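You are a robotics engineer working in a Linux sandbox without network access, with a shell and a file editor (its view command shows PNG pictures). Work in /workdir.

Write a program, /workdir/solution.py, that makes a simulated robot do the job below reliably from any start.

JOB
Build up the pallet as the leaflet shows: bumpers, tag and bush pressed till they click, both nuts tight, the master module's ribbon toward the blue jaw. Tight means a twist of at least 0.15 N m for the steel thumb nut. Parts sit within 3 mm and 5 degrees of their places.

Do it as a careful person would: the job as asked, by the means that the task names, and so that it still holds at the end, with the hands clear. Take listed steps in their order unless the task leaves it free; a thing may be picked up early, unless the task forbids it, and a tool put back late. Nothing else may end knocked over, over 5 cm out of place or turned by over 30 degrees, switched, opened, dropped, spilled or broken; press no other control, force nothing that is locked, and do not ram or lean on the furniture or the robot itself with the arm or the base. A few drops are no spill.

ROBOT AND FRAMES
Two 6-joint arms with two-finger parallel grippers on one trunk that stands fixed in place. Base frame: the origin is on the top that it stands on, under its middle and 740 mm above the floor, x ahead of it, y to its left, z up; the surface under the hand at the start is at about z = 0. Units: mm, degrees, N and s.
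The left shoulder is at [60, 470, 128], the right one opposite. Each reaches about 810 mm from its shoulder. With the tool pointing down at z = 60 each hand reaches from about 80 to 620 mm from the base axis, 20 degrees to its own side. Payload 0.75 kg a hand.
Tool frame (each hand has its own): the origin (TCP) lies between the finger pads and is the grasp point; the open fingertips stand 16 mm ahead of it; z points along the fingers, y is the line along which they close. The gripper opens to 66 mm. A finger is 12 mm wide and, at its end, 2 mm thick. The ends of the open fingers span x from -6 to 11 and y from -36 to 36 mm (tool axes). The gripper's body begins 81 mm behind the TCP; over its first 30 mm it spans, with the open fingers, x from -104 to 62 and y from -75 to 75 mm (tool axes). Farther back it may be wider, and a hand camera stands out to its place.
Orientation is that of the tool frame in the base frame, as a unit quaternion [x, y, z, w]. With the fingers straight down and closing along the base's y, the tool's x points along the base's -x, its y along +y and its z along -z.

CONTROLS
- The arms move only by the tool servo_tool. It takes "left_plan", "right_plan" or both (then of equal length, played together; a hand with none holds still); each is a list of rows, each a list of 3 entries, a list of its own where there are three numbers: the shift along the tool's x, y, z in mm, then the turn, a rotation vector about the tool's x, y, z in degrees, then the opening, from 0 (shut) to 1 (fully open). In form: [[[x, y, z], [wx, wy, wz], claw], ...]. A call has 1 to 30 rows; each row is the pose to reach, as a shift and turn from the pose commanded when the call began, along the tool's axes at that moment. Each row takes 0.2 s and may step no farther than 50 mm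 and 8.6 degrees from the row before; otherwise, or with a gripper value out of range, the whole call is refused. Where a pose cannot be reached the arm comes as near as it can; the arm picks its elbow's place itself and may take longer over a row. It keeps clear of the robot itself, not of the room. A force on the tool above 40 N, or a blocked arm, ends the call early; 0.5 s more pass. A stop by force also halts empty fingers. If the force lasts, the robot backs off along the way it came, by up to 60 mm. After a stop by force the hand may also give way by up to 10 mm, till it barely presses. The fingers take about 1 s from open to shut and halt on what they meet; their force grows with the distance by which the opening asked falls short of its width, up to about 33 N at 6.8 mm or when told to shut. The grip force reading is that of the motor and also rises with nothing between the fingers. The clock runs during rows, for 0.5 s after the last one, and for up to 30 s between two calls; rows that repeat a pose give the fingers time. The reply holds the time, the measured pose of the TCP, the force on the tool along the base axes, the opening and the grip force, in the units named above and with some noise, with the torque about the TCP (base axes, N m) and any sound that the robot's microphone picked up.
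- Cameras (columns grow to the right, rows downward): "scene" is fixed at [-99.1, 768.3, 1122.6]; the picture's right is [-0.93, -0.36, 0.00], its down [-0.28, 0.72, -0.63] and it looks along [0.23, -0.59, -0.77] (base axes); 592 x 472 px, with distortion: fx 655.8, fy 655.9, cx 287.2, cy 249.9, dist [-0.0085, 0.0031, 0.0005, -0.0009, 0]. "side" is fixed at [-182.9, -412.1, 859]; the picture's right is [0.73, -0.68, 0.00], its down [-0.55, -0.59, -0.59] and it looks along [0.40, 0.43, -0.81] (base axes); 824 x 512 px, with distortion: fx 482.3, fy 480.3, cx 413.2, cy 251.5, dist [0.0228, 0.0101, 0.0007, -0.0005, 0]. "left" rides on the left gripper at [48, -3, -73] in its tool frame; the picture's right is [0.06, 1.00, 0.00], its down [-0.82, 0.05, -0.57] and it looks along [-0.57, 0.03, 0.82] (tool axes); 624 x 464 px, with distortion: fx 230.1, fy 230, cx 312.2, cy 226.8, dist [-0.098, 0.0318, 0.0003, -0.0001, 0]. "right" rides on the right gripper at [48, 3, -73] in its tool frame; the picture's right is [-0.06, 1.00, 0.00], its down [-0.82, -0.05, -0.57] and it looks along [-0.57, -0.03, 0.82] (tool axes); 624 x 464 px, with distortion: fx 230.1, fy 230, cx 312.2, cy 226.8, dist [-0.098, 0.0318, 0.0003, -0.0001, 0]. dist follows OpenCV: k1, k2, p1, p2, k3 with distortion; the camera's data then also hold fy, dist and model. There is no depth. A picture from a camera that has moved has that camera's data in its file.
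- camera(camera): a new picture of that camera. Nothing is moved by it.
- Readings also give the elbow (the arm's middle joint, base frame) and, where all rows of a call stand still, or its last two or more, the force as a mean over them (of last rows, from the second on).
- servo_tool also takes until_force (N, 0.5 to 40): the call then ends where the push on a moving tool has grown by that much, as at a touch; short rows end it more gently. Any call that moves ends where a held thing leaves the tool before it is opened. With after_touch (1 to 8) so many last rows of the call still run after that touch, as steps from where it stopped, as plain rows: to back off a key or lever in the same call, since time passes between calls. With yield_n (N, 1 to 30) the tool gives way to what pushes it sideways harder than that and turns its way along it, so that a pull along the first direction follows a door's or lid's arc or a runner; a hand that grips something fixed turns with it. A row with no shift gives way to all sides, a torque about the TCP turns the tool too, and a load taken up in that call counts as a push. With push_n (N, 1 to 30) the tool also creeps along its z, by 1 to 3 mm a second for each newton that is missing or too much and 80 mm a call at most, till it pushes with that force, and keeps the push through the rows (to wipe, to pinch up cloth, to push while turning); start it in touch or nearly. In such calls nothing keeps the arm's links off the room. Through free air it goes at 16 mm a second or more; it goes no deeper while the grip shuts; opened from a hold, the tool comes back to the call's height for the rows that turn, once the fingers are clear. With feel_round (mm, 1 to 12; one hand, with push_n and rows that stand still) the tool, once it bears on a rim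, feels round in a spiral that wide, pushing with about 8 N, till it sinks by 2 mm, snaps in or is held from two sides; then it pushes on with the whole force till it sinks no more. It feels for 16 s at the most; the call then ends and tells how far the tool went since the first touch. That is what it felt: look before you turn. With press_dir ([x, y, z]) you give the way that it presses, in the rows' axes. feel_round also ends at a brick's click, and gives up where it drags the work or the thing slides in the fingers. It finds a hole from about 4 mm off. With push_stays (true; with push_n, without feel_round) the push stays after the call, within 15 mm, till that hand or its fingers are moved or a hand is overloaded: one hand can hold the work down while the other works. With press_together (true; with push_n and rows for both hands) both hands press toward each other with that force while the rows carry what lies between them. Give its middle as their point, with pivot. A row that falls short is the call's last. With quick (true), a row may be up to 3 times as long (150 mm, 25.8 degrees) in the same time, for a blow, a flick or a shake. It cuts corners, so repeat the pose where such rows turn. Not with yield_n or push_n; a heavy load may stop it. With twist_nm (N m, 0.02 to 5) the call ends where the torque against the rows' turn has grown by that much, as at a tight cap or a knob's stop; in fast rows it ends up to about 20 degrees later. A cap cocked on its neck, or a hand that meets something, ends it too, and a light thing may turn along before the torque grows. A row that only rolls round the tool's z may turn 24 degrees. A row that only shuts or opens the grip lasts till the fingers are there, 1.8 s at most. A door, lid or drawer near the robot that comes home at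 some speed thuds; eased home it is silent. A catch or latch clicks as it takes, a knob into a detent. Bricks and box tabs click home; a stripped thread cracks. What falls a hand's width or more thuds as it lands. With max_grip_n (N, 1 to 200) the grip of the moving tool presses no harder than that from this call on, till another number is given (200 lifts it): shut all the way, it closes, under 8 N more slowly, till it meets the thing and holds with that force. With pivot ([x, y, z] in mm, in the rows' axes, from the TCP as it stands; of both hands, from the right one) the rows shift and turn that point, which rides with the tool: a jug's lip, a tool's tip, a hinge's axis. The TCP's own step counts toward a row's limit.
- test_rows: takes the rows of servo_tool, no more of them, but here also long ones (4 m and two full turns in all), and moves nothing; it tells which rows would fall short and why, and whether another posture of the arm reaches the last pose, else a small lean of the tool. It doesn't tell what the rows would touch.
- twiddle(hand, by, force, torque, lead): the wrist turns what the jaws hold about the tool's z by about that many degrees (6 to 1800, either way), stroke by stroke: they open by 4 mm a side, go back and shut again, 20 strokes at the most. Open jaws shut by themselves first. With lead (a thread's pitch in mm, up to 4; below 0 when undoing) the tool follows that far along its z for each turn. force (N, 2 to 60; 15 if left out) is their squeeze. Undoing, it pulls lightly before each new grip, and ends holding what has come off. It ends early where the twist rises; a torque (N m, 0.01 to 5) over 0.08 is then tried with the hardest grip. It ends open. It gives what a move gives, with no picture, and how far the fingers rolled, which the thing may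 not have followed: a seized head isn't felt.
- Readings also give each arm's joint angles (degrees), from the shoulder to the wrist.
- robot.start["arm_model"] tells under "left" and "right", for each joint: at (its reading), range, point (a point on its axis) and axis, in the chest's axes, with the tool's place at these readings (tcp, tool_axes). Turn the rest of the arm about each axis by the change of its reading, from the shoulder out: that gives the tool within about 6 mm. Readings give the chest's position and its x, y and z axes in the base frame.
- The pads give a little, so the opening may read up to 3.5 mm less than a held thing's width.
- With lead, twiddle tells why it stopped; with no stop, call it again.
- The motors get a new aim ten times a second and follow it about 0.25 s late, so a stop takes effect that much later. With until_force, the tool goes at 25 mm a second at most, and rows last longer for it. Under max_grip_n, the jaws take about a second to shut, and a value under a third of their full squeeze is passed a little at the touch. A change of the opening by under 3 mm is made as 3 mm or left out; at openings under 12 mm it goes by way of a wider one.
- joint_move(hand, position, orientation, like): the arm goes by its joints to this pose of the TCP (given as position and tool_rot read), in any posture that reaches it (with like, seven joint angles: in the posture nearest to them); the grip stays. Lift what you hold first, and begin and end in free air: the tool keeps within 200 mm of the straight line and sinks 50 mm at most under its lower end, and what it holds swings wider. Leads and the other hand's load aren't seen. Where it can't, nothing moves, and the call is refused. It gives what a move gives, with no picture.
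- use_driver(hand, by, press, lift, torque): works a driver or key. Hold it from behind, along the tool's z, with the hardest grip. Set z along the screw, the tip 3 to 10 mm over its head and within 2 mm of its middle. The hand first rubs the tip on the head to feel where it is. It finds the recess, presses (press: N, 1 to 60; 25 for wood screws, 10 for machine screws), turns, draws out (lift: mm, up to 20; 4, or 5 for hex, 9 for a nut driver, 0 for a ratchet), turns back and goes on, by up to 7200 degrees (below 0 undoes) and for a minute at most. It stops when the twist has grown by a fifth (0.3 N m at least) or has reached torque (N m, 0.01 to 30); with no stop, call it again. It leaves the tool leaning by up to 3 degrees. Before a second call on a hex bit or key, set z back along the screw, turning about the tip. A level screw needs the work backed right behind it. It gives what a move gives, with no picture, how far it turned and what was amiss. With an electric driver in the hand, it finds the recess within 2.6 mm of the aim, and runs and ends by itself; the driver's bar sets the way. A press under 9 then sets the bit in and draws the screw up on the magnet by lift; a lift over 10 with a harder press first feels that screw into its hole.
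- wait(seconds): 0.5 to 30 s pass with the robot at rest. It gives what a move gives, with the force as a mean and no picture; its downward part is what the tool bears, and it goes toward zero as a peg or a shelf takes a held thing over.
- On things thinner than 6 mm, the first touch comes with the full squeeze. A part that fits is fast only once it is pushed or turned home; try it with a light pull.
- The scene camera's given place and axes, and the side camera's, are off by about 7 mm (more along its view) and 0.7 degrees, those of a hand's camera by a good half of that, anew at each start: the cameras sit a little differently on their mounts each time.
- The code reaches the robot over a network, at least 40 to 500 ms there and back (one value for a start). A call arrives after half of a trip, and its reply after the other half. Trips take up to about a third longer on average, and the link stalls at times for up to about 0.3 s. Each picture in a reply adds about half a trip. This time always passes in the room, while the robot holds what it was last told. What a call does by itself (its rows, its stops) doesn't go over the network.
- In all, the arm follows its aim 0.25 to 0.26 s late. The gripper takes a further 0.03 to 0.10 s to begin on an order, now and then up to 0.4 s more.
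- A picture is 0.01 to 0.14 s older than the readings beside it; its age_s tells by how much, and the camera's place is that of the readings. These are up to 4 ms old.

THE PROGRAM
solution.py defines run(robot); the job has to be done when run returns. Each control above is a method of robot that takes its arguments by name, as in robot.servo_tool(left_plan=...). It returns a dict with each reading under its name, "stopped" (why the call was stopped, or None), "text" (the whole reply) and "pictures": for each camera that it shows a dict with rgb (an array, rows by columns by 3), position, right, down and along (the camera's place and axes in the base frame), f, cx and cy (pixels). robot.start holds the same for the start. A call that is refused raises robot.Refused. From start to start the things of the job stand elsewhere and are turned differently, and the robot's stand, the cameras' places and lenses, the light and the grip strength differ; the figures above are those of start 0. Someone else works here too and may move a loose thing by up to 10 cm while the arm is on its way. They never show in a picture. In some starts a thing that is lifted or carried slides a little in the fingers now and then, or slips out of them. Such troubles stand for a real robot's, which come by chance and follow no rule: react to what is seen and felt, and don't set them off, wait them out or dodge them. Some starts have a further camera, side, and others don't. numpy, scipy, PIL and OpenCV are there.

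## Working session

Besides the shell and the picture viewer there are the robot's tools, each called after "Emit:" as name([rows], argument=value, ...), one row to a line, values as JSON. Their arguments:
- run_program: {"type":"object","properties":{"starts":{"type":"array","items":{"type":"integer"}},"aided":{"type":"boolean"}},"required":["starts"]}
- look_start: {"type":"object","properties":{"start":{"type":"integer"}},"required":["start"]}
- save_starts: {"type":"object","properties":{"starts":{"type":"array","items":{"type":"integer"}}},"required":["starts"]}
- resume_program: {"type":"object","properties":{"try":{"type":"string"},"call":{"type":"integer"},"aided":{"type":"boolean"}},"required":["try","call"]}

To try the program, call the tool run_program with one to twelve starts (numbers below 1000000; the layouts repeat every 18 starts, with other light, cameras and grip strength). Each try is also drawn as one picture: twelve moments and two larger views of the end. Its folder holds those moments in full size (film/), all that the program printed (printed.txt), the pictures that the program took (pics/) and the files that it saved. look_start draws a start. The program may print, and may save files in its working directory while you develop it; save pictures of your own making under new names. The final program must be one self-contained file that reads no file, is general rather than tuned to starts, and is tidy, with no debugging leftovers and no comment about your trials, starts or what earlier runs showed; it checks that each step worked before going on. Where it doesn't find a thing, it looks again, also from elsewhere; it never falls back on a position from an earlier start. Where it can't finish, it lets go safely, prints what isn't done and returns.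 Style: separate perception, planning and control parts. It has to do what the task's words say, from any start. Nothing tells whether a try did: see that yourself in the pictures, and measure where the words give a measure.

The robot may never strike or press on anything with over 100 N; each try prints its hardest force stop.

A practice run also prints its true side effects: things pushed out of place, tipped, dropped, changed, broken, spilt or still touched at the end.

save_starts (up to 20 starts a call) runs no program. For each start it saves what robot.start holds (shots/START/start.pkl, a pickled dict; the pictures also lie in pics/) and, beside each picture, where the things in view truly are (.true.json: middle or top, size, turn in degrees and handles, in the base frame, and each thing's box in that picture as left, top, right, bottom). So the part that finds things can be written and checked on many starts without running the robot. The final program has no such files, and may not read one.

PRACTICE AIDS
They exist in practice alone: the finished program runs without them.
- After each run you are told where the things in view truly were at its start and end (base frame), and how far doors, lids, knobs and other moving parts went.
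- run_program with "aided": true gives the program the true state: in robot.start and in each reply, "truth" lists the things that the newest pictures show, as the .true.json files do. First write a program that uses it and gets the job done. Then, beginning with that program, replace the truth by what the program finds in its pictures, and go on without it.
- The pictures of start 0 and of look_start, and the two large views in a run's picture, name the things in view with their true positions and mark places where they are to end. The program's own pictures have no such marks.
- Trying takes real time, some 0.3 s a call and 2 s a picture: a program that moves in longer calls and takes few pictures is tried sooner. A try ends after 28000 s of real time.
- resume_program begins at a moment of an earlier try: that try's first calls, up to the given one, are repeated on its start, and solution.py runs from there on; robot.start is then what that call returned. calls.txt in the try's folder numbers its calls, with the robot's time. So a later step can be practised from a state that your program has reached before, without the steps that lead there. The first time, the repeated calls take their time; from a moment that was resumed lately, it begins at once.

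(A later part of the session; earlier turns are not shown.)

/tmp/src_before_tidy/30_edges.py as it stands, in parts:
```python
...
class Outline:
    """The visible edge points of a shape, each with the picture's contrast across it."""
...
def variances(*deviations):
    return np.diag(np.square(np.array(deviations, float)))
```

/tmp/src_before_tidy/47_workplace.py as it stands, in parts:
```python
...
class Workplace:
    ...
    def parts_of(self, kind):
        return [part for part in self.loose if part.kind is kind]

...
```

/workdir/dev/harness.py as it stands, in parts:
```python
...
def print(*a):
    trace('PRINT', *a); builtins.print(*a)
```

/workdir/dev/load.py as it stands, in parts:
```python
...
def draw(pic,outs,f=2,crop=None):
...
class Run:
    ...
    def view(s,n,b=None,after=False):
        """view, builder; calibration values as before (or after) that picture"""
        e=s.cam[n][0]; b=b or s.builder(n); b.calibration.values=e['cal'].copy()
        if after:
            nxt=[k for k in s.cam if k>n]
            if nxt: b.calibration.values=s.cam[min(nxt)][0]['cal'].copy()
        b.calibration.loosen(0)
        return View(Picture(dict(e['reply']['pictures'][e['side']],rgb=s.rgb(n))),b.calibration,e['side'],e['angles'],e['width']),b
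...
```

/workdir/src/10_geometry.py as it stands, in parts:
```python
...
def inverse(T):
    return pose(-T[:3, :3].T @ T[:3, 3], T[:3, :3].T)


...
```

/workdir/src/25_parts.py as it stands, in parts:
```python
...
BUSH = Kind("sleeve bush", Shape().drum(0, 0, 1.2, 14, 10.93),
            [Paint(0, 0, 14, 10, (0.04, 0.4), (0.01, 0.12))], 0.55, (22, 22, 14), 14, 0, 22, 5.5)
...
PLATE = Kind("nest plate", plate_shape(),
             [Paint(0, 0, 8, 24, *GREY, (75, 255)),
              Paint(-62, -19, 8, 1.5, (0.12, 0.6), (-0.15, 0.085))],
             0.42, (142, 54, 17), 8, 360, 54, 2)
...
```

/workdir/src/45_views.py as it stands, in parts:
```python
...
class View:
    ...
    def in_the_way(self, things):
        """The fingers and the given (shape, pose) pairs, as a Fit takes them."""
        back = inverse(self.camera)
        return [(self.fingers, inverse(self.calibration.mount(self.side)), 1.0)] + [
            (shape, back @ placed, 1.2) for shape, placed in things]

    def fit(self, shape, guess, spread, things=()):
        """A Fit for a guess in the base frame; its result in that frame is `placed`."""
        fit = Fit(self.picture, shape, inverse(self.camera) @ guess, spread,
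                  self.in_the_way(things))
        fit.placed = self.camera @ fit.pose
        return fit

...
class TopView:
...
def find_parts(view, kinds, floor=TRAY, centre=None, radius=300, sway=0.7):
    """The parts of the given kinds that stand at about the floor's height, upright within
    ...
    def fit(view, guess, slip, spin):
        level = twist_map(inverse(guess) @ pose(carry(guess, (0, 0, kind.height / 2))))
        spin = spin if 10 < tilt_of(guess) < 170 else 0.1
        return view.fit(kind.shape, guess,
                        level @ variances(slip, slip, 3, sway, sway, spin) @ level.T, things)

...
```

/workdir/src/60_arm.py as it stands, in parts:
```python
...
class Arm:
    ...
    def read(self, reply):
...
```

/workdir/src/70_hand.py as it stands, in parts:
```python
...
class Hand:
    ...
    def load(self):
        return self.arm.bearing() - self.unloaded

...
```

Emit:
run_program(starts=[210,208], aided=true)

```text
start 210: the program ran to its end; ended at 245 s after 141 calls; force stops 0; side effects: none; picture: runs/044_start210/film.png
truly, at the start (base frame, mm): switch target middle [312.0, -215.0, 10.0], turned -28.0 degrees; spacer pillar middle [243.0, 369.0, 14.0], turned -85.0 degrees; spacer pillar middle [235.0, -361.0, 14.0], turned -118.0 degrees; nest plate middle [312.0, 305.0, 13.0], turned -85.0 degrees; nest insert middle [364.0, -259.0, 11.0], turned -118.0 degrees; jaw block middle [332.0, -321.0, 15.0], turned -118.0 degrees; master module middle [301.0, -381.0, 18.0], turned 62.0 degrees; lens sleeve middle [254.0, 240.0, 16.0], turned -85.0 degrees; corner bumper middle [179.0, 364.0, 11.0], turned -85.0 degrees; corner bumper middle [178.0, -331.0, 11.0], turned -118.0 degrees; corner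 bumper middle [183.0, 306.0, 11.0], turned -85.0 degrees; corner bumper middle [205.0, -280.0, 11.0], turned -118.0 degrees; steel thumb nut middle [248.0, 309.0, 12.0], turned -85.0 degrees; steel thumb nut middle [263.0, -308.0, 12.0], turned -118.0 degrees; data tag middle [189.0, 244.0, 11.0], turned -85.0 degrees; sleeve bush middle [233.0, -225.0, 11.0], turned -118.0 degrees
truly, at the end (base frame, mm): switch target middle [312.0, -215.0, 10.0], turned -28.0 degrees; spacer pillar middle [243.0, 369.0, 14.0], turned -85.0 degrees; spacer pillar middle [235.0, -361.0, 14.0], turned -118.0 degrees; nest plate middle [312.0, 305.0, 13.0], turned -85.0 degrees; nest insert middle [364.0, -259.0, 11.0], turned -118.0 degrees; jaw block middle [332.0, -321.0, 15.0], turned -118.0 degrees; master module middle [301.0, -381.0, 18.0], turned 62.0 degrees; lens sleeve middle [254.0, 240.0, 16.0], turned -85.0 degrees; corner bumper middle [179.0, 364.0, 11.0], turned -85.0 degrees; corner bumper middle [178.0, -331.0, 11.0], turned -118.0 degrees; corner bumper middle [183.0, 306.0, 11.0], turned -85.0 degrees; corner bumper middle [205.0, -280.0, 11.0], turned -118.0 degrees; steel thumb nut middle [248.0, 309.0, 12.0], turned -85.0 degrees; steel thumb nut middle [263.0, -308.0, 12.0], turned -118.0 degrees; data tag middle [189.0, 244.0, 11.0], turned -85.0 degrees; sleeve bush middle [233.0, -225.0, 11.0], turned -118.0 degrees
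Giving up: a corner bumper is missing
Not done: corner bumper at (-66, -66), corner bumper at (-66, 66), corner bumper at (66, -66), corner bumper at (66, 66), switch target at (26, -58), data tag at (-26, -58), sleeve bush at (0, 58), spacer pillar at (-58, 0), spacer pillar at (58, 0), nest plate at (0, 0), steel thumb nut at (-58, 0), steel thumb nut at (58, 0), nest insert at (-11.75, 0), jaw block at (19.25, 0), master module at (-11.75, 0), lens sleeve at (0, 58)

start 208: the program ran to its end; ended at 1287 s after 907 calls; force stops 0; side effects: none; picture: runs/044_start208/film.png
truly, at the start (base frame, mm): switch target middle [271.0, -140.0, 10.0], turned -11.0 degrees; spacer pillar middle [278.0, 423.0, 14.0], turned -97.0 degrees; spacer pillar middle [238.0, -302.0, 14.0], turned -101.0 degrees; nest plate middle [332.0, 346.0, 13.0], turned -97.0 degrees; nest insert middle [333.0, -168.0, 11.0], turned -101.0 degrees; jaw block middle [320.0, -237.0, 15.0], turned -101.0 degrees; master module middle [306.0, -302.0, 18.0], turned 79.0 degrees; lens sleeve middle [262.0, 294.0, 16.0], turned -97.0 degrees; corner bumper middle [214.0, 431.0, 11.0], turned -97.0 degrees; corner bumper middle [174.0, -289.0, 11.0], turned -101.0 degrees; corner bumper middle [206.0, 373.0, 11.0], turned -97.0 degrees; corner bumper middle [186.0, -232.0, 11.0], turned -101.0 degrees; steel thumb nut middle [271.0, 363.0, 12.0], turned -97.0 degrees; steel thumb nut middle [250.0, -243.0, 12.0], turned -101.0 degrees; data tag middle [199.0, 312.0, 11.0], turned -97.0 degrees; sleeve bush middle [198.0, -171.0, 11.0], turned -101.0 degrees
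truly, at the end (base frame, mm): switch target middle [165.0, 28.0, 20.0], turned -90.0 degrees; spacer pillar middle [222.0, -4.0, 24.0], turned -97.0 degrees; spacer pillar middle [222.0, 111.0, 24.0], turned -116.0 degrees; nest plate middle [222.0, 54.0, 42.0], turned -90.0 degrees; nest insert middle [222.0, 66.0, 49.0], turned -90.0 degrees; jaw block middle [222.0, 35.0, 52.0], turned -90.0 degrees; master module middle [221.0, 65.0, 66.0], turned -89.0 degrees; lens sleeve middle [280.0, 53.0, 29.0], turned -97.0 degrees; corner bumper middle [156.0, 119.0, 21.0], turned 38.0 degrees; corner bumper middle [156.0, -13.0, 21.0], turned -132.0 degrees; corner bumper middle [288.0, 120.0, 21.0], turned -127.0 degrees; corner bumper middle [288.0, -12.0, 21.0], turned -102.0 degrees; steel thumb nut middle [222.0, -4.0, 49.0], turned -123.0 degrees; steel thumb nut middle [222.0, 112.0, 49.0], turned 125.0 degrees; data tag middle [164.0, 79.0, 21.0], turned -112.0 degrees; sleeve bush middle [280.0, 54.0, 21.0], turned -72.0 degrees
Trying again: the corner bumper isn't where it was seen
Trying again: the sleeve bush at (0, 58) doesn't go in
Trying again: the sleeve bush isn't where it was seen
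The pallet is built up.
```

```bash
cd /workdir; cp dev/final_043.py solution.py; cut -c1-330 runs/044_start210/trace.txt | head -50
```

```text
10 pallet left 0.83 367 3.16
13 calibrated left 5 [-0.6 -0.0 0.2 1.4 1.3 -3.1 0.1 0.3 -1.5 0.1 -4.2 -0.0 0.2 -0.5] [271.4 -0.7 -89.9]
15 found (( plate 0.45) (mb nut 0.74) (pillar 0.66) (sleeve 0.68))
17 found (( plate 0.85) (bumper 0.95) (bumper 0.85) (pillar 0.78) (ta tag 0.72) (mb nut 0.58))
19 found (( plate 0.87) (bumper 0.89) (bumper 0.86) (pillar 0.75) (ta tag 0.69) (mb nut 0.60))
21 found (( plate 0.79) (ta tag 0.80) (bumper 0.80) (bumper 0.78) (pillar 0.75) (mb nut 0.58) (sleeve 0.68))
33 calibrated right 5 [0.1 -0.2 0.2 0.6 -0.5 2.6 0.0 -0.1 4.4 -0.4 2.1 -0.4 -0.1 -0.0] [273.8 1.3 -89.6]
35 found ((insert 0.80) (target 0.91) ( block 0.90) (mb nut 0.92) (pillar 0.87) (module 0.61))
37 found ((insert 0.93) ( block 0.86) (e bush 0.93) (pillar 0.91) (bumper 0.82) (bumper 0.80) (mb nut 0.76))
39 found ((insert 0.92) ( plate 0.57) ( block 0.85) (target 0.85) (pillar 0.92) (mb nut 0.73))
41 found ((insert 0.91) (target 0.88) (pillar 0.94) ( block 0.75) (mb nut 0.77) (module 0.63))
41 loose ((insert [364.1 -257.8 3.0] 0.91) (target [310.8 -214.2 3.4] 0.88) (pillar [235.7 -360.9 3.2] 0.94) ( block [332.2 -320.3 2.9] 0.75) (mb nut [263.7 -307.7 -0.4] 0.77) (module [300.8 -379.3 4.2] 0.63) ( plate [195.8 -274.0 2.4] 0.57) ( plate [307.5 304.2 5.0] 0.79) (ta tag [184.9 243.7 4.0] 0.80) (bumper [179.0 305.4 1.8
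41 STATE
43 found 
45 found 
48 found 
50 found ((bumper 0.91) (bumper 0.85))
52 found ((bumper 0.89) (bumper 0.80))
54 found 
56 found ((bumper 0.89) (bumper 0.87))
58 found ((bumper 0.90) (bumper 0.88))
60 found 
62 found ((bumper 0.89) (bumper 0.81))
64 found ((bumper 0.85) (bumper 0.82))
66 found 
68 found 
70 found 
73 found 
75 found 
77 found 
79 found 
81 found 
83 found 
85 found 
87 found 
89 found 
92 found 
94 found ((bumper 0.91) (bumper 0.77))
96 found ((bumper 0.83) (bumper 0.74))
98 found 
100 found ((bumper 0.83))
102 found 
104 found 
106 found ((bumper 0.78))
108 found ((bumper 0.84) (bumper 0.77))
110 found 
112 found 
114 found 
117 found 
119 found 
```

```bash
cd /workdir; grep -n -B14 -A6 "PRINT Trying" runs/044_start208/trace.txt | cut -c1-260
```

```text
55-94 ===== right finish corner bumper at (66, 66)
56-97   low [1.3 -0.6 15.1 -0.3] 0.00 7.25 
57-98   low [0.5 -0.5 12.5 0.3] -0.33 7.14 
58-99   low [-0.7 0.4 10.0 0.3] 0.59 7.14 
59-100   low [-0.5 0.8 9.9 0.2] 6.96 9.52 
60-101   press [-0.4 0.8 1.7] 13.53 None
61-102   press [-0.4 0.9 1.6] 16.76 None
62-103   press [-0.3 0.8 1.0] 18.04 snap
63-103 pushed [-0.3 0.8 1.0] 20.83 snap
64-105 at seat ((0.90 73 [-0.3 -0.3 0.5 0.3 0.7 -0.0]) (0.89 74 [-0.4 -0.3 0.7 0.5 0.8 -0.0]))
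65-105 TRUTH [-1.4 -5.6] (14.00 28.00) 0 -102.00
66-105 STATE
67-105 ===== left corner bumper at (-66, 66) [205.2 375.9 1.4] 11.06
68-108 again corner bumper 0.07 65 [-10.2 -11.2 -0.8 0.0 -0.1 -0.0]
69:108 PRINT Trying again: the corner bumper isn't where it was seen
70-108 STATE
71-110 found ((bumper 0.82))
72-110 STATE
73-110 ===== left corner bumper at (-66, 66) [229.6 332.4 0.5] 9.59
74-112 again corner bumper 0.73 67 [-0.5 1.7 -0.6 0.2 -0.5 0.0]
75-114 again corner bumper 0.80 93 [-0.6 -0.6 1.7 -0.1 0.0 -0.0]
--
265-360   low [-0.5 0.6 10.4 -0.2] -0.00 -22.22 
266-361   low [0.1 -0.4 7.7 -0.4] -0.17 -22.41 
267-362   low [0.9 0.2 7.6 -0.1] 0.36 -20.01 
268-363   low [0.5 -0.0 6.7 0.1] 0.53 -18.40 
269-364   low [0.1 0.3 6.2 0.2] 1.43 -16.39 
270-365   low [0.0 -0.0 4.5 0.2] 3.28 -15.60 
271-366   low [0.0 0.1 4.5 0.1] 3.05 -13.72 
272-367   low [0.3 0.8 4.4 0.1] 4.80 -11.82 
273-368   low [0.2 0.4 4.5 -0.2] 3.93 -10.61 
274-369   low [0.2 0.4 4.5 -0.3] 3.34 -9.09 
275-370   low [0.3 0.4 4.7 -0.2] 4.41 -6.97 
276-371   low [0.2 0.2 4.7 0.0] 5.81 -5.68 
277-372   low [0.2 0.2 4.7 0.0] 5.62 -5.08 
278-373   low [0.3 0.2 4.7 -0.0] 6.91 -4.40 
279:375 PRINT Trying again: the sleeve bush at (0, 58) doesn't go in
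280-375 STATE
281-379 still 0.58 0.87
282-379 held (0.60 0.63) 79 [-1.0 -0.0 4.2 -0.1 -1.3 -0.0]
283-380   low [-1.1 -0.7 5.6 -0.0] 0.00 5.94 
284-381   low [0.4 -0.7 2.7 0.0] -0.52 5.49 
285-382   low [0.6 -0.6 1.1 0.1] 9.38 6.46 
286-383   low [0.7 -0.4 1.1 0.1] 10.97 6.70 
287-383   low [0.7 -0.4 19.1 0.1] 10.97 6.70 
288-387 ===== right sleeve bush at (0, 58) [202.7 -167.8 2.9] 16.95
289-389 again sleeve bush 0.39 60 [1.3 -1.2 -0.8 0.3 -1.0 -0.0]
290:389 PRINT Trying again: the sleeve bush isn't where it was seen
291-389 STATE
292-391 found ((e bush 0.71))
293-391 STATE
294-391 ===== right sleeve bush at (0, 58) [201.4 -168.3 1.1] 20.26
295-393 again sleeve bush 0.55 60 [0.1 -0.4 1.1 0.1 -0.3 0.0]
296-395 again sleeve bush 0.47 82 [0.5 -0.3 -0.1 0.2 0.2 -0.0]
```

```bash
cd /workdir; cat src/30_edges.py; sed -n 215,264p runs/044_start208/trace.txt | cut -c1-200; sed -n 296,340p runs/044_start208/trace.txt | cut -c1-200
```

```text
# ======================================================================================
# Perception: pictures, and fitting shapes to their edges
# ======================================================================================

def edge_field(image, blur, half_contrast=12.0):
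    """The edges of a colour image as vectors at twice the angle of their normals. Their
    length nears 1 for all edges that are well above the given contrast."""
    dx, dy = (cv2.Sobel(image, cv2.CV_32F, k, 1 - k, scale=1 / 8) for k in (1, 0))
    xx, yy, xy = ((a * b).sum(2) for a, b in ((dx, dx), (dy, dy), (dx, dy)))
    field = np.dstack([xx - yy, 2 * xy]) / (xx + yy + half_contrast ** 2)[:, :, None]
    return cv2.GaussianBlur(field, (0, 0), blur)


def doubled(normals):
    x, y = normals.T
    return np.c_[x * x - y * y, 2 * x * y]


class Picture:
    """A picture with its lens. Camera axes: x to the right, y down, z along the view."""

    def __init__(self, data):
        self.rgb = np.asarray(data["rgb"])[:, :, :3]
        self.smooth = cv2.GaussianBlur(self.rgb.astype(np.float32), (0, 0), 0.6)
        self.height, self.width = self.rgb.shape[:2]
        self.focal = np.array([data["f"], data.get("fy", data["f"])], float)
        self.centre = np.array([data["cx"], data["cy"]], float)
        self.dist = np.array(data.get("dist", np.zeros(5)), float)
        axes = np.array([data["right"], data["down"], data["along"]], float).T
        self.given = pose(data["position"], Rotation.from_matrix(axes).as_matrix())
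        self.edges = edge_field(self.smooth, 0.7)

    def project(self, points):
        depth = np.maximum(points[:, 2], 1e-3)
        x, y = points[:, 0] / depth, points[:, 1] / depth
        k1, k2, p1, p2, k3 = self.dist
        r2 = x * x + y * y
        gain = 1 + np.minimum(r2, 4) * (k1 + np.minimum(r2, 4) * (k2 + np.minimum(r2, 4) * k3))
        return np.c_[x * gain + 2 * p1 * x * y + p2 * (r2 + 2 * x * x),
                     y * gain + p1 * (r2 + 2 * y * y) + 2 * p2 * x * y] * self.focal + self.centre

    def inside(self, pixels, border=3):
        return ((pixels > border) & (pixels < (self.width - 1 - border,
                                               self.height - 1 - border))).all(1)

    def rays(self, pixels):
        lens = np.array([[self.focal[0], 0, self.centre[0]], [0, self.focal[1], self.centre[1]],
                         [0, 0, 1]])
        pixels = np.asarray(pixels, float).reshape(-1, 1, 2)
        criteria = (cv2.TERM_CRITERIA_COUNT, 30, 0)
        flat = cv2.undistortPointsIter(pixels, lens, self.dist, None, None, criteria)[:, 0]
        return np.c_[flat, np.ones(len(flat))]

    def colours(self, pixels):
        """The colours at a 2-D array of pixel places."""
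        return cv2.remap(self.smooth, pixels.astype(np.float32), None, cv2.INTER_CUBIC,
                         borderMode=cv2.BORDER_REPLICATE)


class Outline:
    """The visible edge points of a shape, each with the picture's contrast across it."""

    STEP = 0.5

    def __init__(self, picture, shape, placed, others, reach, spacing=2.5):
        eye = inverse(placed)[:3, 3]
        points, tangents, numbers = shape.edge_points(eye, spacing / picture.focal[0])
        seen = carry(placed, points)
        keep = (seen[:, 2] > 15) & picture.inside(picture.project(seen))
        keep &= ~shape.hides(points, eye, -0.12)
        for other, where, margin in others:
            back = inverse(where)
            keep[keep] = ~other.hides(carry(back, seen[keep]), back[:3, 3], margin)
        self.faint = shape.contrast
        self.points, self.numbers, seen = points[keep], numbers[keep], seen[keep]
        self.count = len(seen)
        if not self.count:
            return
        self.pixels = picture.project(seen)
        rates = np.stack([(picture.project(seen + 0.01 * axis) - self.pixels) * 100
                          for axis in placed[:3, :3].T], axis=2)
        along = np.einsum("nij,nj->ni", rates, tangents[keep])
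        along /= np.linalg.norm(along, axis=1, keepdims=True) + 1e-9
        self.normals = np.c_[along[:, 1], -along[:, 0]]
        by_shift = np.einsum("ni,nij->nj", self.normals, rates)
        self.jacobian = np.c_[by_shift, np.cross(self.points, by_shift) * RAD]
        self.flow = np.concatenate([rates, np.cross(self.points[:, None], rates) * RAD], axis=2)
        self.half = int(reach / self.STEP) + 2
        offsets = np.arange(-self.half - 1, self.half + 2) * self.STEP
        grid = self.pixels[:, None] + offsets[None, :, None] * self.normals[:, None]
        profile = sum(picture.colours(grid + s * along[:, None]) for s in (-0.9, 0, 0.9)) / 3
        self.slope = profile[:, 2:] - profile[:, :-2]
        self.contrast = np.linalg.norm(self.slope, axis=2)

    def peaks(self):
        """Offsets and strengths of the contrast's maxima; the strength is 0 elsewhere."""
        left, mid, right = self.contrast[:, :-2], self.contrast[:, 1:-1], self.contrast[:, 2:]
        found = (mid > left) & (mid >= right)
        fine = 0.5 * (left - right) / np.minimum(left - 2 * mid + right, -1e-6)
        offsets = (np.arange(1 - self.half, self.half) + np.where(found, fine, 0)) * self.STEP
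        return offsets, np.where(found, mid, 0)

    def matches(self, expected, width):
        """For each point the edge that best fits its expected offset, and a weight for it."""
        offsets, strength = self.peaks()
        merit = strength * np.exp(-0.5 * ((offsets - expected[:, None]) / (1.5 * width)) ** 2)
        pick = np.arange(self.count), merit.argmax(1)
        offset, strength = offsets[pick], strength[pick]
        weight = strength ** 4 / (strength ** 4 + self.faint ** 4)
        return offset, weight / (1 + ((offset - expected) / width) ** 2) ** 2

    def evidence(self, width):
        """Normal equations for the twist that moves the points onto their edges. Each edge
        may lie a little to one side as a whole, which is left out of the evidence."""
        offset, weight = self.matches(np.zeros(self.count), width)
        weight = weight / max(0.3, width / 2) ** 2
        J = self.jacobian
        members = (self.numbers[:, None] == np.unique(self.numbers)) * weight[:, None]
        shared = J.T @ members
        scaled = shared / (members.sum(0) + 1 / max(0.15, width / 5) ** 2)
        return (J.T @ (weight[:, None] * J) - scaled @ shared.T,
                J.T @ (weight * offset) - scaled @ (members.T @ offset))

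    def support(self):
        """The share of the points that lie on an edge."""
        return float(self.matches(np.zeros(self.count), 1.0)[1].mean()) if self.count else 0.0


class Fit:
    """The pose of a shape in the camera's axes that best suits the picture and a first guess.
    `spread` is the covariance of the guess, as a twist in the shape's axes."""

    FEWEST = 12

    def __init__(self, picture, shape, guess, spread, others=()):
        self.pose, self.spread, self.information = guess, spread, np.zeros((6, 6))
        self.support, self.count = 0.0, 0
        self.outline, self.surprise = None, 0.0  #dev
        trust = np.linalg.inv(spread)
        if not self._search(picture, shape, spread, others):
            return
        for width in (1.6, 1.0, 0.7, 0.55):
            outline = Outline(picture, shape, self.pose, others, 2 + 2 * width)
            if outline.count < self.FEWEST:
                return
            self.information, pull = outline.evidence(width)
            pull += trust @ twist_between(self.pose, guess)
            self.pose = nudged(self.pose, np.linalg.solve(self.information + trust, pull))
        outline = Outline(picture, shape, self.pose, others, 3)
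        self.support, self.count = outline.support(), outline.count
        self.spread = np.linalg.inv(self.information + trust)
        moved, self.outline = twist_between(guess, self.pose), outline  #dev
        self.surprise = float(np.sqrt(moved @ trust @ moved))  #dev

    def _search(self, picture, shape, spread, others):
        """Tries many poses about the guess, in ever narrower rounds."""
        draws = np.random.default_rng(0).normal(size=(2500, 6))
        draws[0] = 0
        root = np.linalg.cholesky(spread)
        for scale in (1.2, 0.5, 0.22, 0.1):
            outline = Outline(picture, shape, self.pose, others, 1, 3.5)
            if outline.count < self.FEWEST / 2:
                return False
            wander = scale * np.sqrt(((outline.jacobian @ root) ** 2).sum(1).mean())
            if wander < 0.6:
                break
            field = cv2.GaussianBlur(picture.edges, (0, 0), max(0.3, wander / 7))
            twists = scale * draws @ root.T
            pixels = outline.pixels + (twists @ outline.flow.reshape(-1, 6).T).reshape(
                len(twists), -1, 2)
            found = cv2.remap(field, pixels.astype(np.float32), None, cv2.INTER_LINEAR)
            merit = found.reshape(len(twists), -1) @ doubled(outline.normals).ravel()
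            merit *= 1 - 0.006 * scale ** 2 * (draws ** 2).sum(1)
            self.pose = nudged(self.pose, twists[merit.argmax()])
        return True


def variances(*deviations):
    return np.diag(np.square(np.array(deviations, float)))
298   low [1.7 0.5 11.1 0.1] 0.00 -20.40 
299   low [-1.0 -0.9 6.8 0.2] -0.50 -22.15 
300   low [-1.0 -0.7 7.1 0.2] -0.34 -19.40 
301   low [-0.8 -0.0 8.0 -0.0] 1.71 -16.05 
302   low [-0.2 1.3 8.4 -0.0] 1.65 -13.12 
303   low [0.8 2.5 7.0 -0.2] 0.58 -11.97 
304   low [-0.1 0.7 4.1 -0.3] 0.49 -13.81 
305   low [-0.2 0.6 4.1 0.0] 2.29 -11.31 
306   low [-0.3 0.6 4.2 0.1] 4.40 -8.82 
307   low [-0.2 0.6 4.2 0.1] 2.66 -7.52 
308   low [-0.3 0.5 4.2 0.1] 4.51 -5.35 
309   low [-0.3 0.5 4.2 0.1] 5.67 -4.09 
310   low [-0.3 0.5 4.2 0.1] 6.10 -3.42 
311   low [-0.3 0.5 4.2 0.1] 6.20 -2.95 
316 still 0.72 0.87
316   low [-0.3 1.0 10.0 0.3] 0.00 -21.29 
317   low [0.7 0.9 9.6 0.2] -0.22 -19.17 
318   low [0.5 -1.4 5.4 0.1] -0.55 -20.77 
319   low [-0.2 -0.5 5.3 0.1] 0.88 -18.38 
320   low [-0.9 0.7 5.5 0.0] 0.36 -15.78 
321   low [-0.7 0.8 3.9 -0.0] 2.75 -14.85 
322   low [-0.7 0.9 3.8 0.0] 3.35 -12.82 
323   low [-0.6 1.0 3.8 0.0] 4.49 -10.96 
324   low [-0.7 1.0 3.8 0.0] 5.93 -9.66 
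325   low [-0.6 1.0 3.8 0.0] 5.55 -9.12 
326   low [-0.7 1.1 3.9 0.1] 4.30 -8.37 
327   low [-0.6 1.1 3.9 -0.0] 4.58 -6.95 
328   low [-0.6 1.1 3.9 -0.0] 4.74 -5.74 
329   low [-0.6 1.2 4.0 -0.1] 6.62 -4.57 
334 still 0.73 0.87
334   low [-0.8 0.8 6.7 -0.2] 0.00 3.82 
335   low [0.5 0.7 5.0 0.1] -0.31 4.56 
336   low [0.4 0.5 4.5 0.1] 7.67 6.56 
337   low [0.4 0.4 4.5 0.1] 7.61 6.23 
338   low [0.4 0.5 4.5 0.1] 5.65 5.95 
343 still 0.71 0.87
343   low [-1.4 1.8 10.9 0.3] -0.00 -20.81 
344   low [-0.0 -0.4 8.2 0.0] -0.51 -20.99 
345   low [0.6 0.2 8.4 -0.0] -0.30 -18.30 
346   low [0.1 -0.6 4.8 -0.1] -0.85 -19.39 
347   low [0.3 -0.2 4.4 -0.2] -0.65 -17.31 
348   low [0.7 0.3 4.7 -0.2] 0.62 -14.49 
349   low [0.8 0.4 4.5 -0.0] 4.65 -12.17 
350   low [0.8 0.4 4.6 -0.1] 4.52 -10.88 
351   low [0.8 0.4 4.7 -0.0] 6.08 -9.61 
352   low [0.8 0.4 4.7 0.0] 2.97 -9.13 
353   low [0.7 0.2 4.7 0.0] 5.65 -7.10 
354   low [0.7 0.2 4.7 0.1] 5.19 -6.42 
355   low [0.6 0.2 4.7 0.1] 6.35 -5.52 
360 still 0.75 0.87
395 again sleeve bush 0.47 82 [0.5 -0.3 -0.1 0.2 0.2 -0.0]
396   low [0.2 1.7 2.8 0.3] 0.00 6.04 
397   low [0.4 0.4 0.1 0.2] -1.13 5.86 
398 closed 20.80 [-0.4 0.0 -0.2 0.1 -0.2 -0.1]
402 held (0.67 0.69) 68 [0.5 -0.2 -0.9 0.0 0.7 0.0]
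405 still 0.73 0.67
405   low [1.1 -0.9 2.5 -0.2] -0.00 3.49 
406   low [0.3 -1.1 0.2 -0.1] -0.65 3.74 
406   low [0.3 -1.1 6.1 -0.1] -0.65 3.74 
407   low [1.1 -0.5 4.9 -0.1] 3.41 6.51 
408   low [1.1 -0.2 4.9 -0.1] 5.52 10.51 
409   low [1.2 0.0 4.8 -0.0] 15.59 14.39 
410   low [1.3 -0.0 4.7 -0.0] 15.20 15.47 
411   low [1.2 0.1 4.4 0.1] 15.58 16.64 
412   low [1.1 0.1 4.4 0.1] 17.24 17.83 
413   low [1.1 0.1 4.5 0.1] 18.17 18.23 
413 seated e bush [1.1 0.1 -1.5]
419 at seat ((0.75 52 [-0.2 0.5 1.1 2.1 -0.4 0.0]) (0.82 50 [-0.1 0.8 1.2 3.4 -0.7 -0.0]))
419 TRUTH [-2.6 -5.2] (15.00 29.00) 0 -72.00
419 STATE
419 ===== left finish sleeve bush at (0, 58)
424   low [-0.3 -0.1 13.1 -0.0] 0.00 5.93 
425   low [0.2 -0.2 12.4 -0.1] 0.19 7.73 
426   low [0.2 -0.3 10.2 -0.1] 0.87 8.01 
427   low [0.1 -0.2 9.3 -0.1] 8.99 9.62 
428   press [0.2 -0.5 1.3] 14.71 None
429   press [0.2 -0.5 1.1] 15.58 None
430   press [0.2 -0.6 1.1] 20.54 None
431   press [0.0 -0.5 1.1] 24.24 None
432   press [-0.1 -0.7 0.4] 26.27 snap
432 pushed [-0.1 -0.7 0.4] 28.29 snap
434 at seat ((0.86 49 [0.1 0.3 0.3 1.4 -0.2 0.0]) (0.86 49 [0.2 0.6 0.1 2.5 -0.6 0.0]))
434 TRUTH [-2.2 -4.9] (14.00 28.00) 0 -72.00
434 STATE
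434 ===== left spacer pillar at (58, 0) [278.0 425.5 3.1] 9.05
437 again spacer pillar 0.76 68 [-3.8 1.8 -1.2 -0.1 0.4 0.0]
439 again spacer pillar 0.62 92 [-0.5 -0.0 0.3 -0.0 0.1 0.0]
440   low [-0.2 -0.4 2.6 0.2] 0.00 4.27 
441   low [0.1 -0.7 0.1 0.2] 0.78 4.27 
442 closed 16.80 [-0.5 -0.2 0.3 0.2 -0.0 -0.2]
445 held (0.66 0.67) 92 [-0.1 -0.0 -0.3 -0.3 1.8 -0.0]
448 still 0.65 0.66
448   low [0.6 1.3 5.0 0.1] -0.00 7.52 
449   low [0.3 0.7 2.3 -0.1] -0.68 7.31 
450   low [-0.4 0.1 0.3 -0.2] -0.09 7.82 
```

```bash
cd /workdir; cat > /tmp/t1.py <<'E'
exec(open('/workdir/dev/load.py').read())
R=Run('044_start210'); v,b=R.view(39)
ps=find_parts(v,[PLATE]); f=v.fit(PLATE.shape,ps[0].pose,variances(.1,.1,.1,.1,.1,.1))
o=Outline(v.picture,PLATE.shape,inverse(v.camera)@ps[0].pose,v.in_the_way([]),3)
a=draw(v.picture,[o],2,(150,0,474,232))
R=Run('044_start208'); ims=[a]
for n in (389,393,395):
    v,b=R.view(n); p=b.workplace.parts_of(BUSH)[0]
    f=v.fit(BUSH.shape,p.pose,variances(2,2,2,.5,.5,.1)); print(n,f.support,f.count)
    o=Outline(v.picture,BUSH.shape,f.pose,v.in_the_way([]),3)
    c=o.pixels.mean(0); ims.append(draw(v.picture,[o],4,(max(c[0]-81,0),max(c[1]-58,0),max(c[0]-81,0)+162,max(c[1]-58,0)+116)))
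W=np.zeros((464*2,648*2,3),np.uint8)
for i,im in enumerate(ims):
    im=im[:464,:648]; W[(i//2)*464:(i//2)*464+im.shape[0],(i%2)*648:(i%2)*648+im.shape[1]]=im
cv2.imwrite('/tmp/a.png',W[:,:,::-1])
E
OMP_NUM_THREADS=1 timeout 200 python3 /tmp/t1.py
```

```text
Traceback (most recent call last):
  File "/tmp/t1.py", line 2, in <module>
    R=Run('044_start210'); v,b=R.view(39)
                               ~~~~~~^^^^
  File "<string>", line 41, in view
  File "<string>", line 38, in builder
  File "<string>", line 54, in load_state
AttributeError: Can't get attribute 'Refused' on <module '__main__' from '/tmp/t1.py'>
```

View /tmp/a.png

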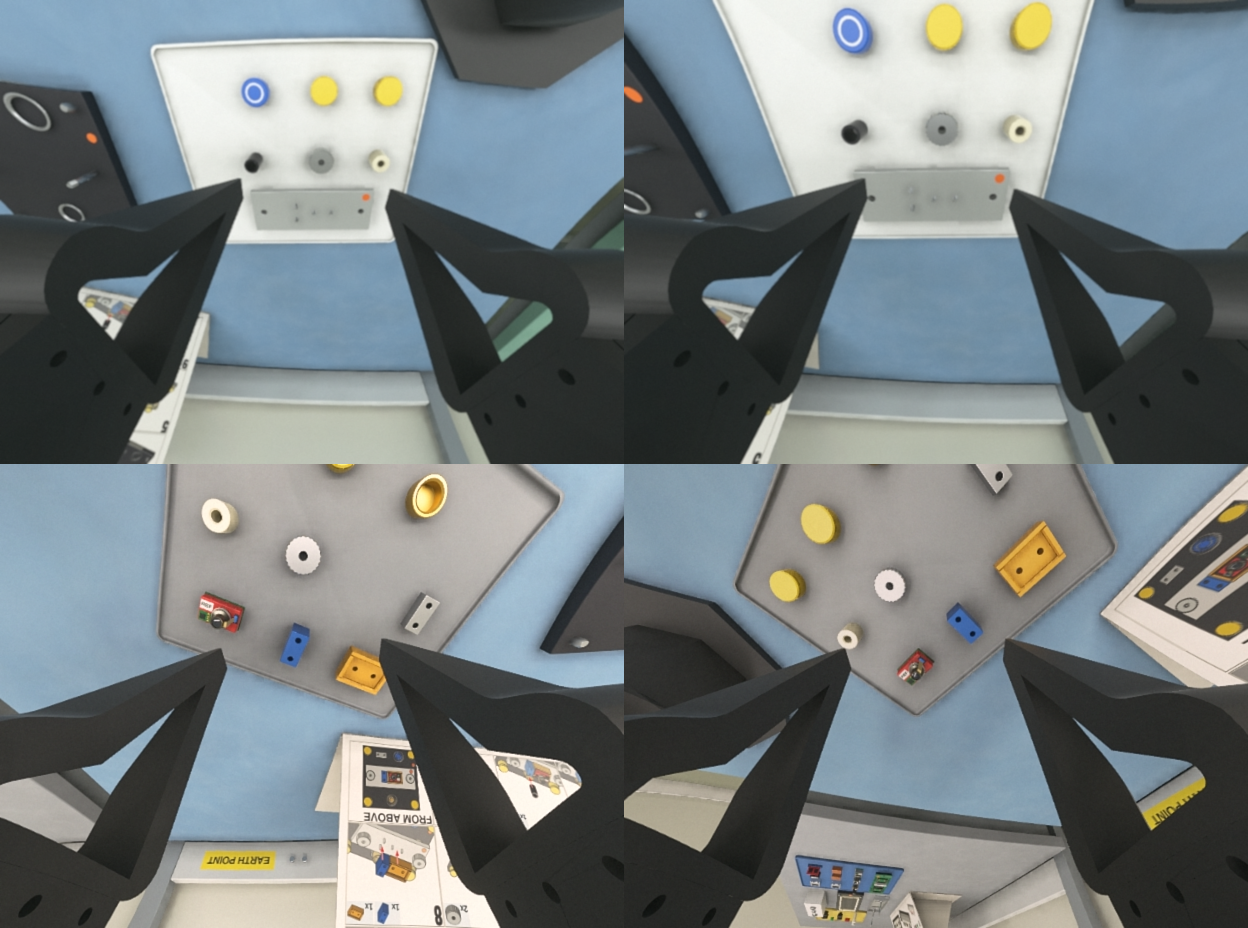

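```bash
cd /workdir; echo "class Refused(Exception): pass" >> dev/load.py; OMP_NUM_THREADS=1 timeout 200 python3 /tmp/t1.py; sed -n 196,216p runs/044_start208/trace.txt | cut -c1-200; cat src/70_hand.py
```

```text
271   low [-0.6 0.2 4.6 -0.1] 8.75 8.47 
272   low [-0.6 0.3 4.7 -0.0] 7.35 7.71 
273   low [-0.5 0.2 4.6 0.1] 9.12 7.43 
279 still 0.72 0.87
279   low [0.2 0.5 10.7 -0.2] -0.00 -20.85 
280   low [0.3 1.0 7.8 -0.1] -1.34 -21.14 
281   low [-0.3 0.4 5.9 -0.1] -1.28 -20.52 
282   low [-0.1 0.7 5.8 0.1] -0.05 -18.10 
283   low [-0.5 0.3 5.3 0.1] 0.65 -16.10 
284   low [-0.2 0.3 4.4 0.2] 3.20 -14.50 
285   low [-0.1 0.5 4.4 0.1] 3.42 -12.57 
286   low [-0.1 0.4 4.5 0.1] 3.16 -10.72 
287   low [-0.1 0.4 4.6 0.1] 5.45 -8.72 
288   low [-0.1 0.4 4.6 0.1] 5.13 -7.92 
289   low [-0.1 0.5 4.6 0.0] 5.92 -6.97 
290   low [-0.0 0.4 4.6 -0.0] 6.28 -6.41 
291   low [-0.0 0.3 4.6 -0.1] 4.90 -6.05 
292   low [-0.0 0.3 4.6 -0.1] 6.88 -4.99 
298 still 0.71 0.87
298   low [1.7 0.5 11.1 0.1] 0.00 -20.40 
299   low [-1.0 -0.9 6.8 0.2] -0.50 -22.15 


# ======================================================================================
# Control: what a hand does with parts
# ======================================================================================

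class Setback(Exception):
    """Something went other than planned; what was under way has to be begun afresh."""


def raised(T, by):
    return pose((0, 0, by)) @ T


def backed(tool, by):
    return tool @ pose((0, 0, -by))


class Hand:
    """Takes, carries, mounts and finishes parts, guided by its camera and by what it feels."""

    CLEARANCE = 18.0        # between what is carried and what it passes over
    STIFFNESS = 2.0         # of the arm against a push from below, N per mm
    SWING = 160.0           # how far the wrist rolls either way in a stroke
    PITCH = 1.0             # of the studs' thread
    TIGHT = 0.235           # N m as read, which includes the wrist's friction

    def __init__(self, arm, workplace):
        self.arm, self.workplace = arm, workplace
        self.held = None
        self.unloaded = 0.0     # what the arm reads as its bearing in free air

    # ---- moving

    def checked(self, done, goal=None):
        if self.held and self.arm.width < self.held.kind.width - 5:
            kind, self.held = self.held.kind, None
            raise Setback("the {} slipped out of the fingers".format(kind.name))
        if not done and self.arm.reply["stopped"]:
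            raise Setback("the arm was stopped by a force")
        if not done:
            self.workplace.refused.append((self.arm.side, self.arm.tool if goal is None else goal))
            raise Setback("the {} arm fell short of its goal".format(self.arm.side))

    def go(self, *goals, **options):
        self.checked(self.arm.move(*goals, **options), goals[-1])
        self.unloaded = self.arm.bearing()

    def travel(self, goal, opening=None):
        """Goes up, across and down, clear of all that lies on the way."""
        start, hanging, radius = self.arm.tool, TIP_Z, 55.0
        lean = max(tilt_of(start @ DOWN), tilt_of(goal @ DOWN))
        if self.held:
            size = self.held.kind.radius
            hanging = self.held.pose[2, 3] + 2 + size * np.sin(lean * RAD)
            radius = max(radius, size + 15)
        if lean > 15:
            hanging, radius = max(hanging, 30), 150.0
        way = [start, *(off_mast(T) for T in (start, goal) if norm(T[:2, 3]) < TURNING_ROOM), goal]
        level = hanging + self.CLEARANCE + max(self.workplace.top_along(a[:3, 3], b[:3, 3], radius)
                                               for a, b in zip(way, way[1:]))
        way = [raised(T, max(level - T[2, 3], 0)) for T in way]
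        if start[2, 3] < level - 4:
            self.go(way[0], speed=20, rest=0)
        self.go(*way[1:], speed=36, opening=opening)
        if level > goal[2, 3]:
            self.go(goal, speed=20)

    def load(self):
        return self.arm.bearing() - self.unloaded

    def miss(self, goal):
        """The shift and the turn about the upright from the goal to the held part, or to
        the tool if none is held."""
        here = self.arm.tool @ self.held.pose if self.held else self.arm.tool
        return here[:3, 3] - goal[:3, 3], yaw_of(here @ inverse(goal))

    def lower(self, goal, most, stride=2.5, patience=3, gate=None):
        """Steps down to the goal, steering towards it and pressing with about `most` newtons
        at most; ends at a click, too. It passes the height `gate` only when well in line.
        Returns how far above the goal it ended."""
        sounds, wound = len(self.arm.sounds), np.zeros(3)
        for _ in range(30):
            (x, y, height), spin = self.miss(goal)
            spare = most - self.load()
            patience -= spare < 1.5
            trace("  low", np.r_[x, y, height, spin], self.load(), self.arm.tool[2, 3] - self.arm.calibration.tool(self.arm.side, self.arm.aim)[2, 3], self.arm.sounds[sounds:])  #dev
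            if height < 0.4 or patience < 0 or self.clicked(sounds):
                break
            down = min(stride, height + 0.6, max(spare / self.STIFFNESS, -1))
            if gate is not None and height > gate and np.hypot(x, y) > 1.5:
                down = min(down, max(height - gate - 2, 0))
            steer = np.array([-x, -y, -spin])
            if self.load() > 3.5:       # in touch, steering only winds up the arm's springs
                steer = np.clip(wound + steer, -2.5, 2.5) - wound
                wound += steer
            self.checked(self.arm.nudge((*steer[:2], -down), steer[2]))
        return self.miss(goal)[0][2]

    def settle(self, goal):
        """Brings the tool close to a goal in free air."""
        self.go(goal, speed=5)
        for _ in range(4):
            shift = self.miss(goal)[0]
            trace("  centre", shift)  #dev
            if norm(shift * (1, 1, 0.5)) < 1.0:
                break
            self.checked(self.arm.nudge(-shift))

    def ease(self):
        """Nearly stops pressing down, without pulling."""
        for _ in range(3):
            if self.load() < 5:
                break
            self.arm.nudge((0, 0, (self.load() - 3) / (1.1 * self.STIFFNESS)))

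    def clicked(self, since):
        """Whether a part was heard to snap in, and not to pop out again."""
        heard = " ".join(self.arm.sounds[since:])
        return heard.rfind("snap") > heard.rfind("pop")

    # ---- taking and letting go

    def confirm(self, transfer, just_seen=False):
        part = transfer.part
        if not self.workplace.see_again(self.arm.look(), part, just_seen):
            self.workplace.loose.remove(part)
            self.workplace.refused.append((self.arm.side, transfer.grasp))
            raise Setback("the {} isn't where it was seen".format(part.kind.name))

    def pick(self, transfer):
        part, kind = transfer.part, transfer.part.kind
        opening = min(kind.width + PICK_GAP, FULL_OPENING)
        self.travel(backed(transfer.grasp, 60), opening)
        self.confirm(transfer)
        self.go(backed(transfer.grasp, min(part.top + TIP_Z + 8 - transfer.grasp[2, 3], 35)))
        self.confirm(transfer, just_seen=True)
        for _ in range(4):
            self.go(backed(transfer.grasp, 3), speed=10)
            if -2.8 < self.lower(raised(transfer.grasp, 0.6), 6, patience=0) < 1.4:
                break
        self.arm.set_opening(0)
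        trace("closed", self.arm.width, twist_between(transfer.grasp, self.arm.tool))  #dev
        self.workplace.loose.remove(part)
        if not -4.5 < self.arm.width - kind.width < 2:
            self.arm.set_opening(opening)
            raise Setback("the fingers didn't close on the {}".format(kind.name))
        meant = inverse(transfer.grasp) @ transfer.source
        if not part.toppled:
            meant = inverse(grasp_on(kind, np.eye(4), transfer.grip, transfer.lean))
        self.held = Held(kind, meant, self.arm.tool, transfer.source)

    def let_go(self):
        kind, self.held = self.held.kind, None
        self.ease()
        self.arm.set_opening(min(kind.width + RELEASE_GAP, FULL_OPENING))
        self.go(raised(self.arm.tool, kind.height + 18), speed=12)

    def holding_at(self, goal, height=0.0):
        """The tool's pose that puts the held part at this height over the goal."""
        return raised(goal, height) @ inverse(self.held.pose)

    def set_down(self, spot):
        kind = self.held.kind
        self.travel(self.holding_at(spot, 25))
        self.workplace.see_held(self.arm.look(), self.held)
        self.go(self.holding_at(spot, 9), speed=8)
        self.lower(raised(spot, 3), 10, patience=1)
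        self.lower(raised(spot, -15), 5, patience=0)
        placed = self.arm.tool @ self.held.pose
        if tilt_of(spot) < 5:
            placed = flat_pose(*placed[:2, 3], min(placed[2, 3], spot[2, 3] + 2), yaw_of(placed))
            self.workplace.loose.append(Part(kind, placed, variances(1, 1, 1, 1, 1, 1), 1.0))
        self.let_go()

    # ---- mounting

    def look_at(self, step):
        """Measures the held part, the pallet and the step's seat in one picture."""
        view, workplace, in_hand = self.arm.look(), self.workplace, []
        if self.held:
            if not workplace.see_held(view, self.held):
                raise Setback("the {} doesn't lie right in the fingers".format(step.kind.name))
            in_hand = [(self.held.kind.shape, view.tool @ self.held.pose)]
        if not workplace.see_pallet(view, in_hand):
            raise Setback("the pallet isn't where it was seen")
        if step.host:
            workplace.see_host(view, step, in_hand)
        return view

    def insert(self, step, seat_turn):
        """Brings the held part onto its guides and down to its seat."""
        def seat(offset=(0, 0)):
            return pose((*offset, 0)) @ self.workplace.seat(step) @ flat_pose(0, 0, 0, seat_turn)

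        entry, stalls = step.entry - step.seat[2, 3], []
        self.travel(self.holding_at(seat(), entry + 22))
        self.workplace.calibration.loosen(0, self.arm.side)
        self.look_at(step)
        while len(stalls) < 9:
            offset = likeliest_offset(stalls)
            self.go(self.holding_at(seat(offset), entry + 11), speed=12)
            self.go(self.holding_at(seat(offset), entry + 4), speed=5)
            self.look_at(step)
            short = self.lower(raised(seat(offset), entry - 4), 7, patience=2, gate=4)
            stalls.append(self.miss(seat())[0][:2])
            if step.finish == "screw":
                if self.start_thread(raised(seat(offset), entry - 4), short):
                    return
            elif short < 2.3 and self.push_home(step, seat(offset)):
                return
            self.ease()
            self.go(raised(self.arm.tool, entry + 8 - self.miss(seat())[0][2]), speed=8)
        raise Setback("the {} doesn't go in".format(step))

    def push_home(self, step, seat):
        """Pushes a part along its guides; tells whether it went down to its seat."""
        clicks = step.finish == "click"
        short = self.lower(raised(seat, -6), 18 if clicks else 6, 4.0, 1) - 6
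        if short > 2.2:
            short = self.lower(raised(seat, -6), 18 if clicks else 11, 2.0, 4) - 6
        trace("seated", step.kind.name[-6:], self.miss(seat)[0])  #dev
        return short < 3.0

    def start_thread(self, goal, short):
        """Gives a nut that rests on its stud a first turn; tells whether it stayed down."""
        trace("seated", "mb nut", self.miss(goal)[0])  #dev
        if short < 1.9 or short < 4.5 and norm(self.miss(goal)[0][:2]) < 1.2:
            self.arm.roll(min(self.SWING - self.arm.rolled, 60), pace=10, twist_nm=0.1)
            trace("rolled", self.miss(goal)[0])  #dev
            return self.miss(goal)[0][2] < short + 1.0
        self.ease()
        self.arm.roll(-10)
        return False

    def hover(self, step, turn_by):
        """Goes over a mounted part as if it had just been let go."""
        kind, seat = step.kind, self.workplace.seat(step) @ flat_pose(0, 0, 0, turn_by)
        self.travel(raised(grasp_on(kind, seat, 0), kind.height + 18), FULL_OPENING)

    def press(self, step, turn_by):
        """Presses on the top of a part with both fingertips."""
        def top(height):
            seat = self.workplace.seat(step) @ flat_pose(0, 0, 0, turn_by)
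            return seat @ pose((TIP_X, 0, step.kind.height + TIP_Z + height)) @ DOWN

        self.travel(top(22), step.kind.width - 5)
        self.look_at(step)
        self.go(top(6), speed=5)
        sounds = len(self.arm.sounds)
        self.lower(top(-8), 6, patience=0, gate=9)
        for _ in range(20):
            if self.load() > 27 or self.clicked(sounds) or self.miss(top(-4))[0][2] < 0:
                break
            self.checked(self.arm.nudge((0, 0, -min(3, (30 - self.load()) / self.STIFFNESS))))
            trace("  press", self.miss(top(0))[0], self.load(), self.arm.reply.get("heard"))  #dev
        if not self.clicked(sounds):
            self.arm.push(30)
        trace("pushed", self.miss(top(0))[0], self.arm.bearing(), self.arm.reply.get("heard"))  #dev
        self.go(raised(self.arm.tool, 28), speed=12, opening=step.kind.width + RELEASE_GAP)

    def screw(self, step):
        """Turns a nut down stroke by stroke till it stops, then slowly with a fresh grip;
        tells whether it took the twist that makes it tight."""
        arm, kind = self.arm, step.kind
        height, twist, stopped = step.entry - step.seat[2, 3] - 1.5, 0.0, False

        def grip(above=0.0):
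            middle = self.workplace.seat(step)[:3, 3]
            middle[2] += max(height, 0) + kind.hold + 0.5 + TIP_Z + above
            return hand_pose(middle, arm.chain.heading(middle) + self.SWING)

        self.travel(grip(25), kind.width + RELEASE_GAP)
        self.look_at(step)
        for _ in range(16):
            self.settle(grip())
            arm.set_opening(0)
            if arm.width < kind.width - 6:
                break
            start = arm.rolled
            if stopped:
                twist = self.twist_slowly()
                stopped = twist > self.TIGHT / 2
            else:
                stopped = not arm.roll(self.SWING - start, pace=12, twist_nm=0.08)
            height -= self.PITCH * (arm.rolled - start) / 360
            trace("stroke", stopped, arm.rolled - start, twist, arm.width, height, self.miss(grip())[0])  #dev
            arm.set_opening(kind.width + RELEASE_GAP)
            if twist > self.TIGHT:
                break
            arm.roll(-self.SWING - arm.rolled)
            self.look_at(step)
        arm.set_opening(kind.width + RELEASE_GAP)
        self.go(raised(arm.tool, 30), speed=12)
        return twist > self.TIGHT

    def twist_slowly(self):
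        """Rolls on in small steps, over the knurls if need be; returns the twist reached."""
        twists, width = [0.0, 0.0], self.arm.width
        for _ in range(11):
            self.arm.roll(3, pace=3)
            twists = sorted(twists + [self.arm.torque[2]])[-2:]
            trace("twist", self.arm.torque[2], self.arm.width)  #dev
            if np.mean(twists) > 1.2 * self.TIGHT or self.arm.width < width - 1.5:
                break
        return float(np.mean(twists))Traceback (most recent call last):
  File "/tmp/t1.py", line 8, in <module>
    v,b=R.view(n); p=b.workplace.parts_of(BUSH)[0]
                     ~~~~~~~~~~~~~~~~~~~~~~~~~~^^^
IndexError: list index out of range
```

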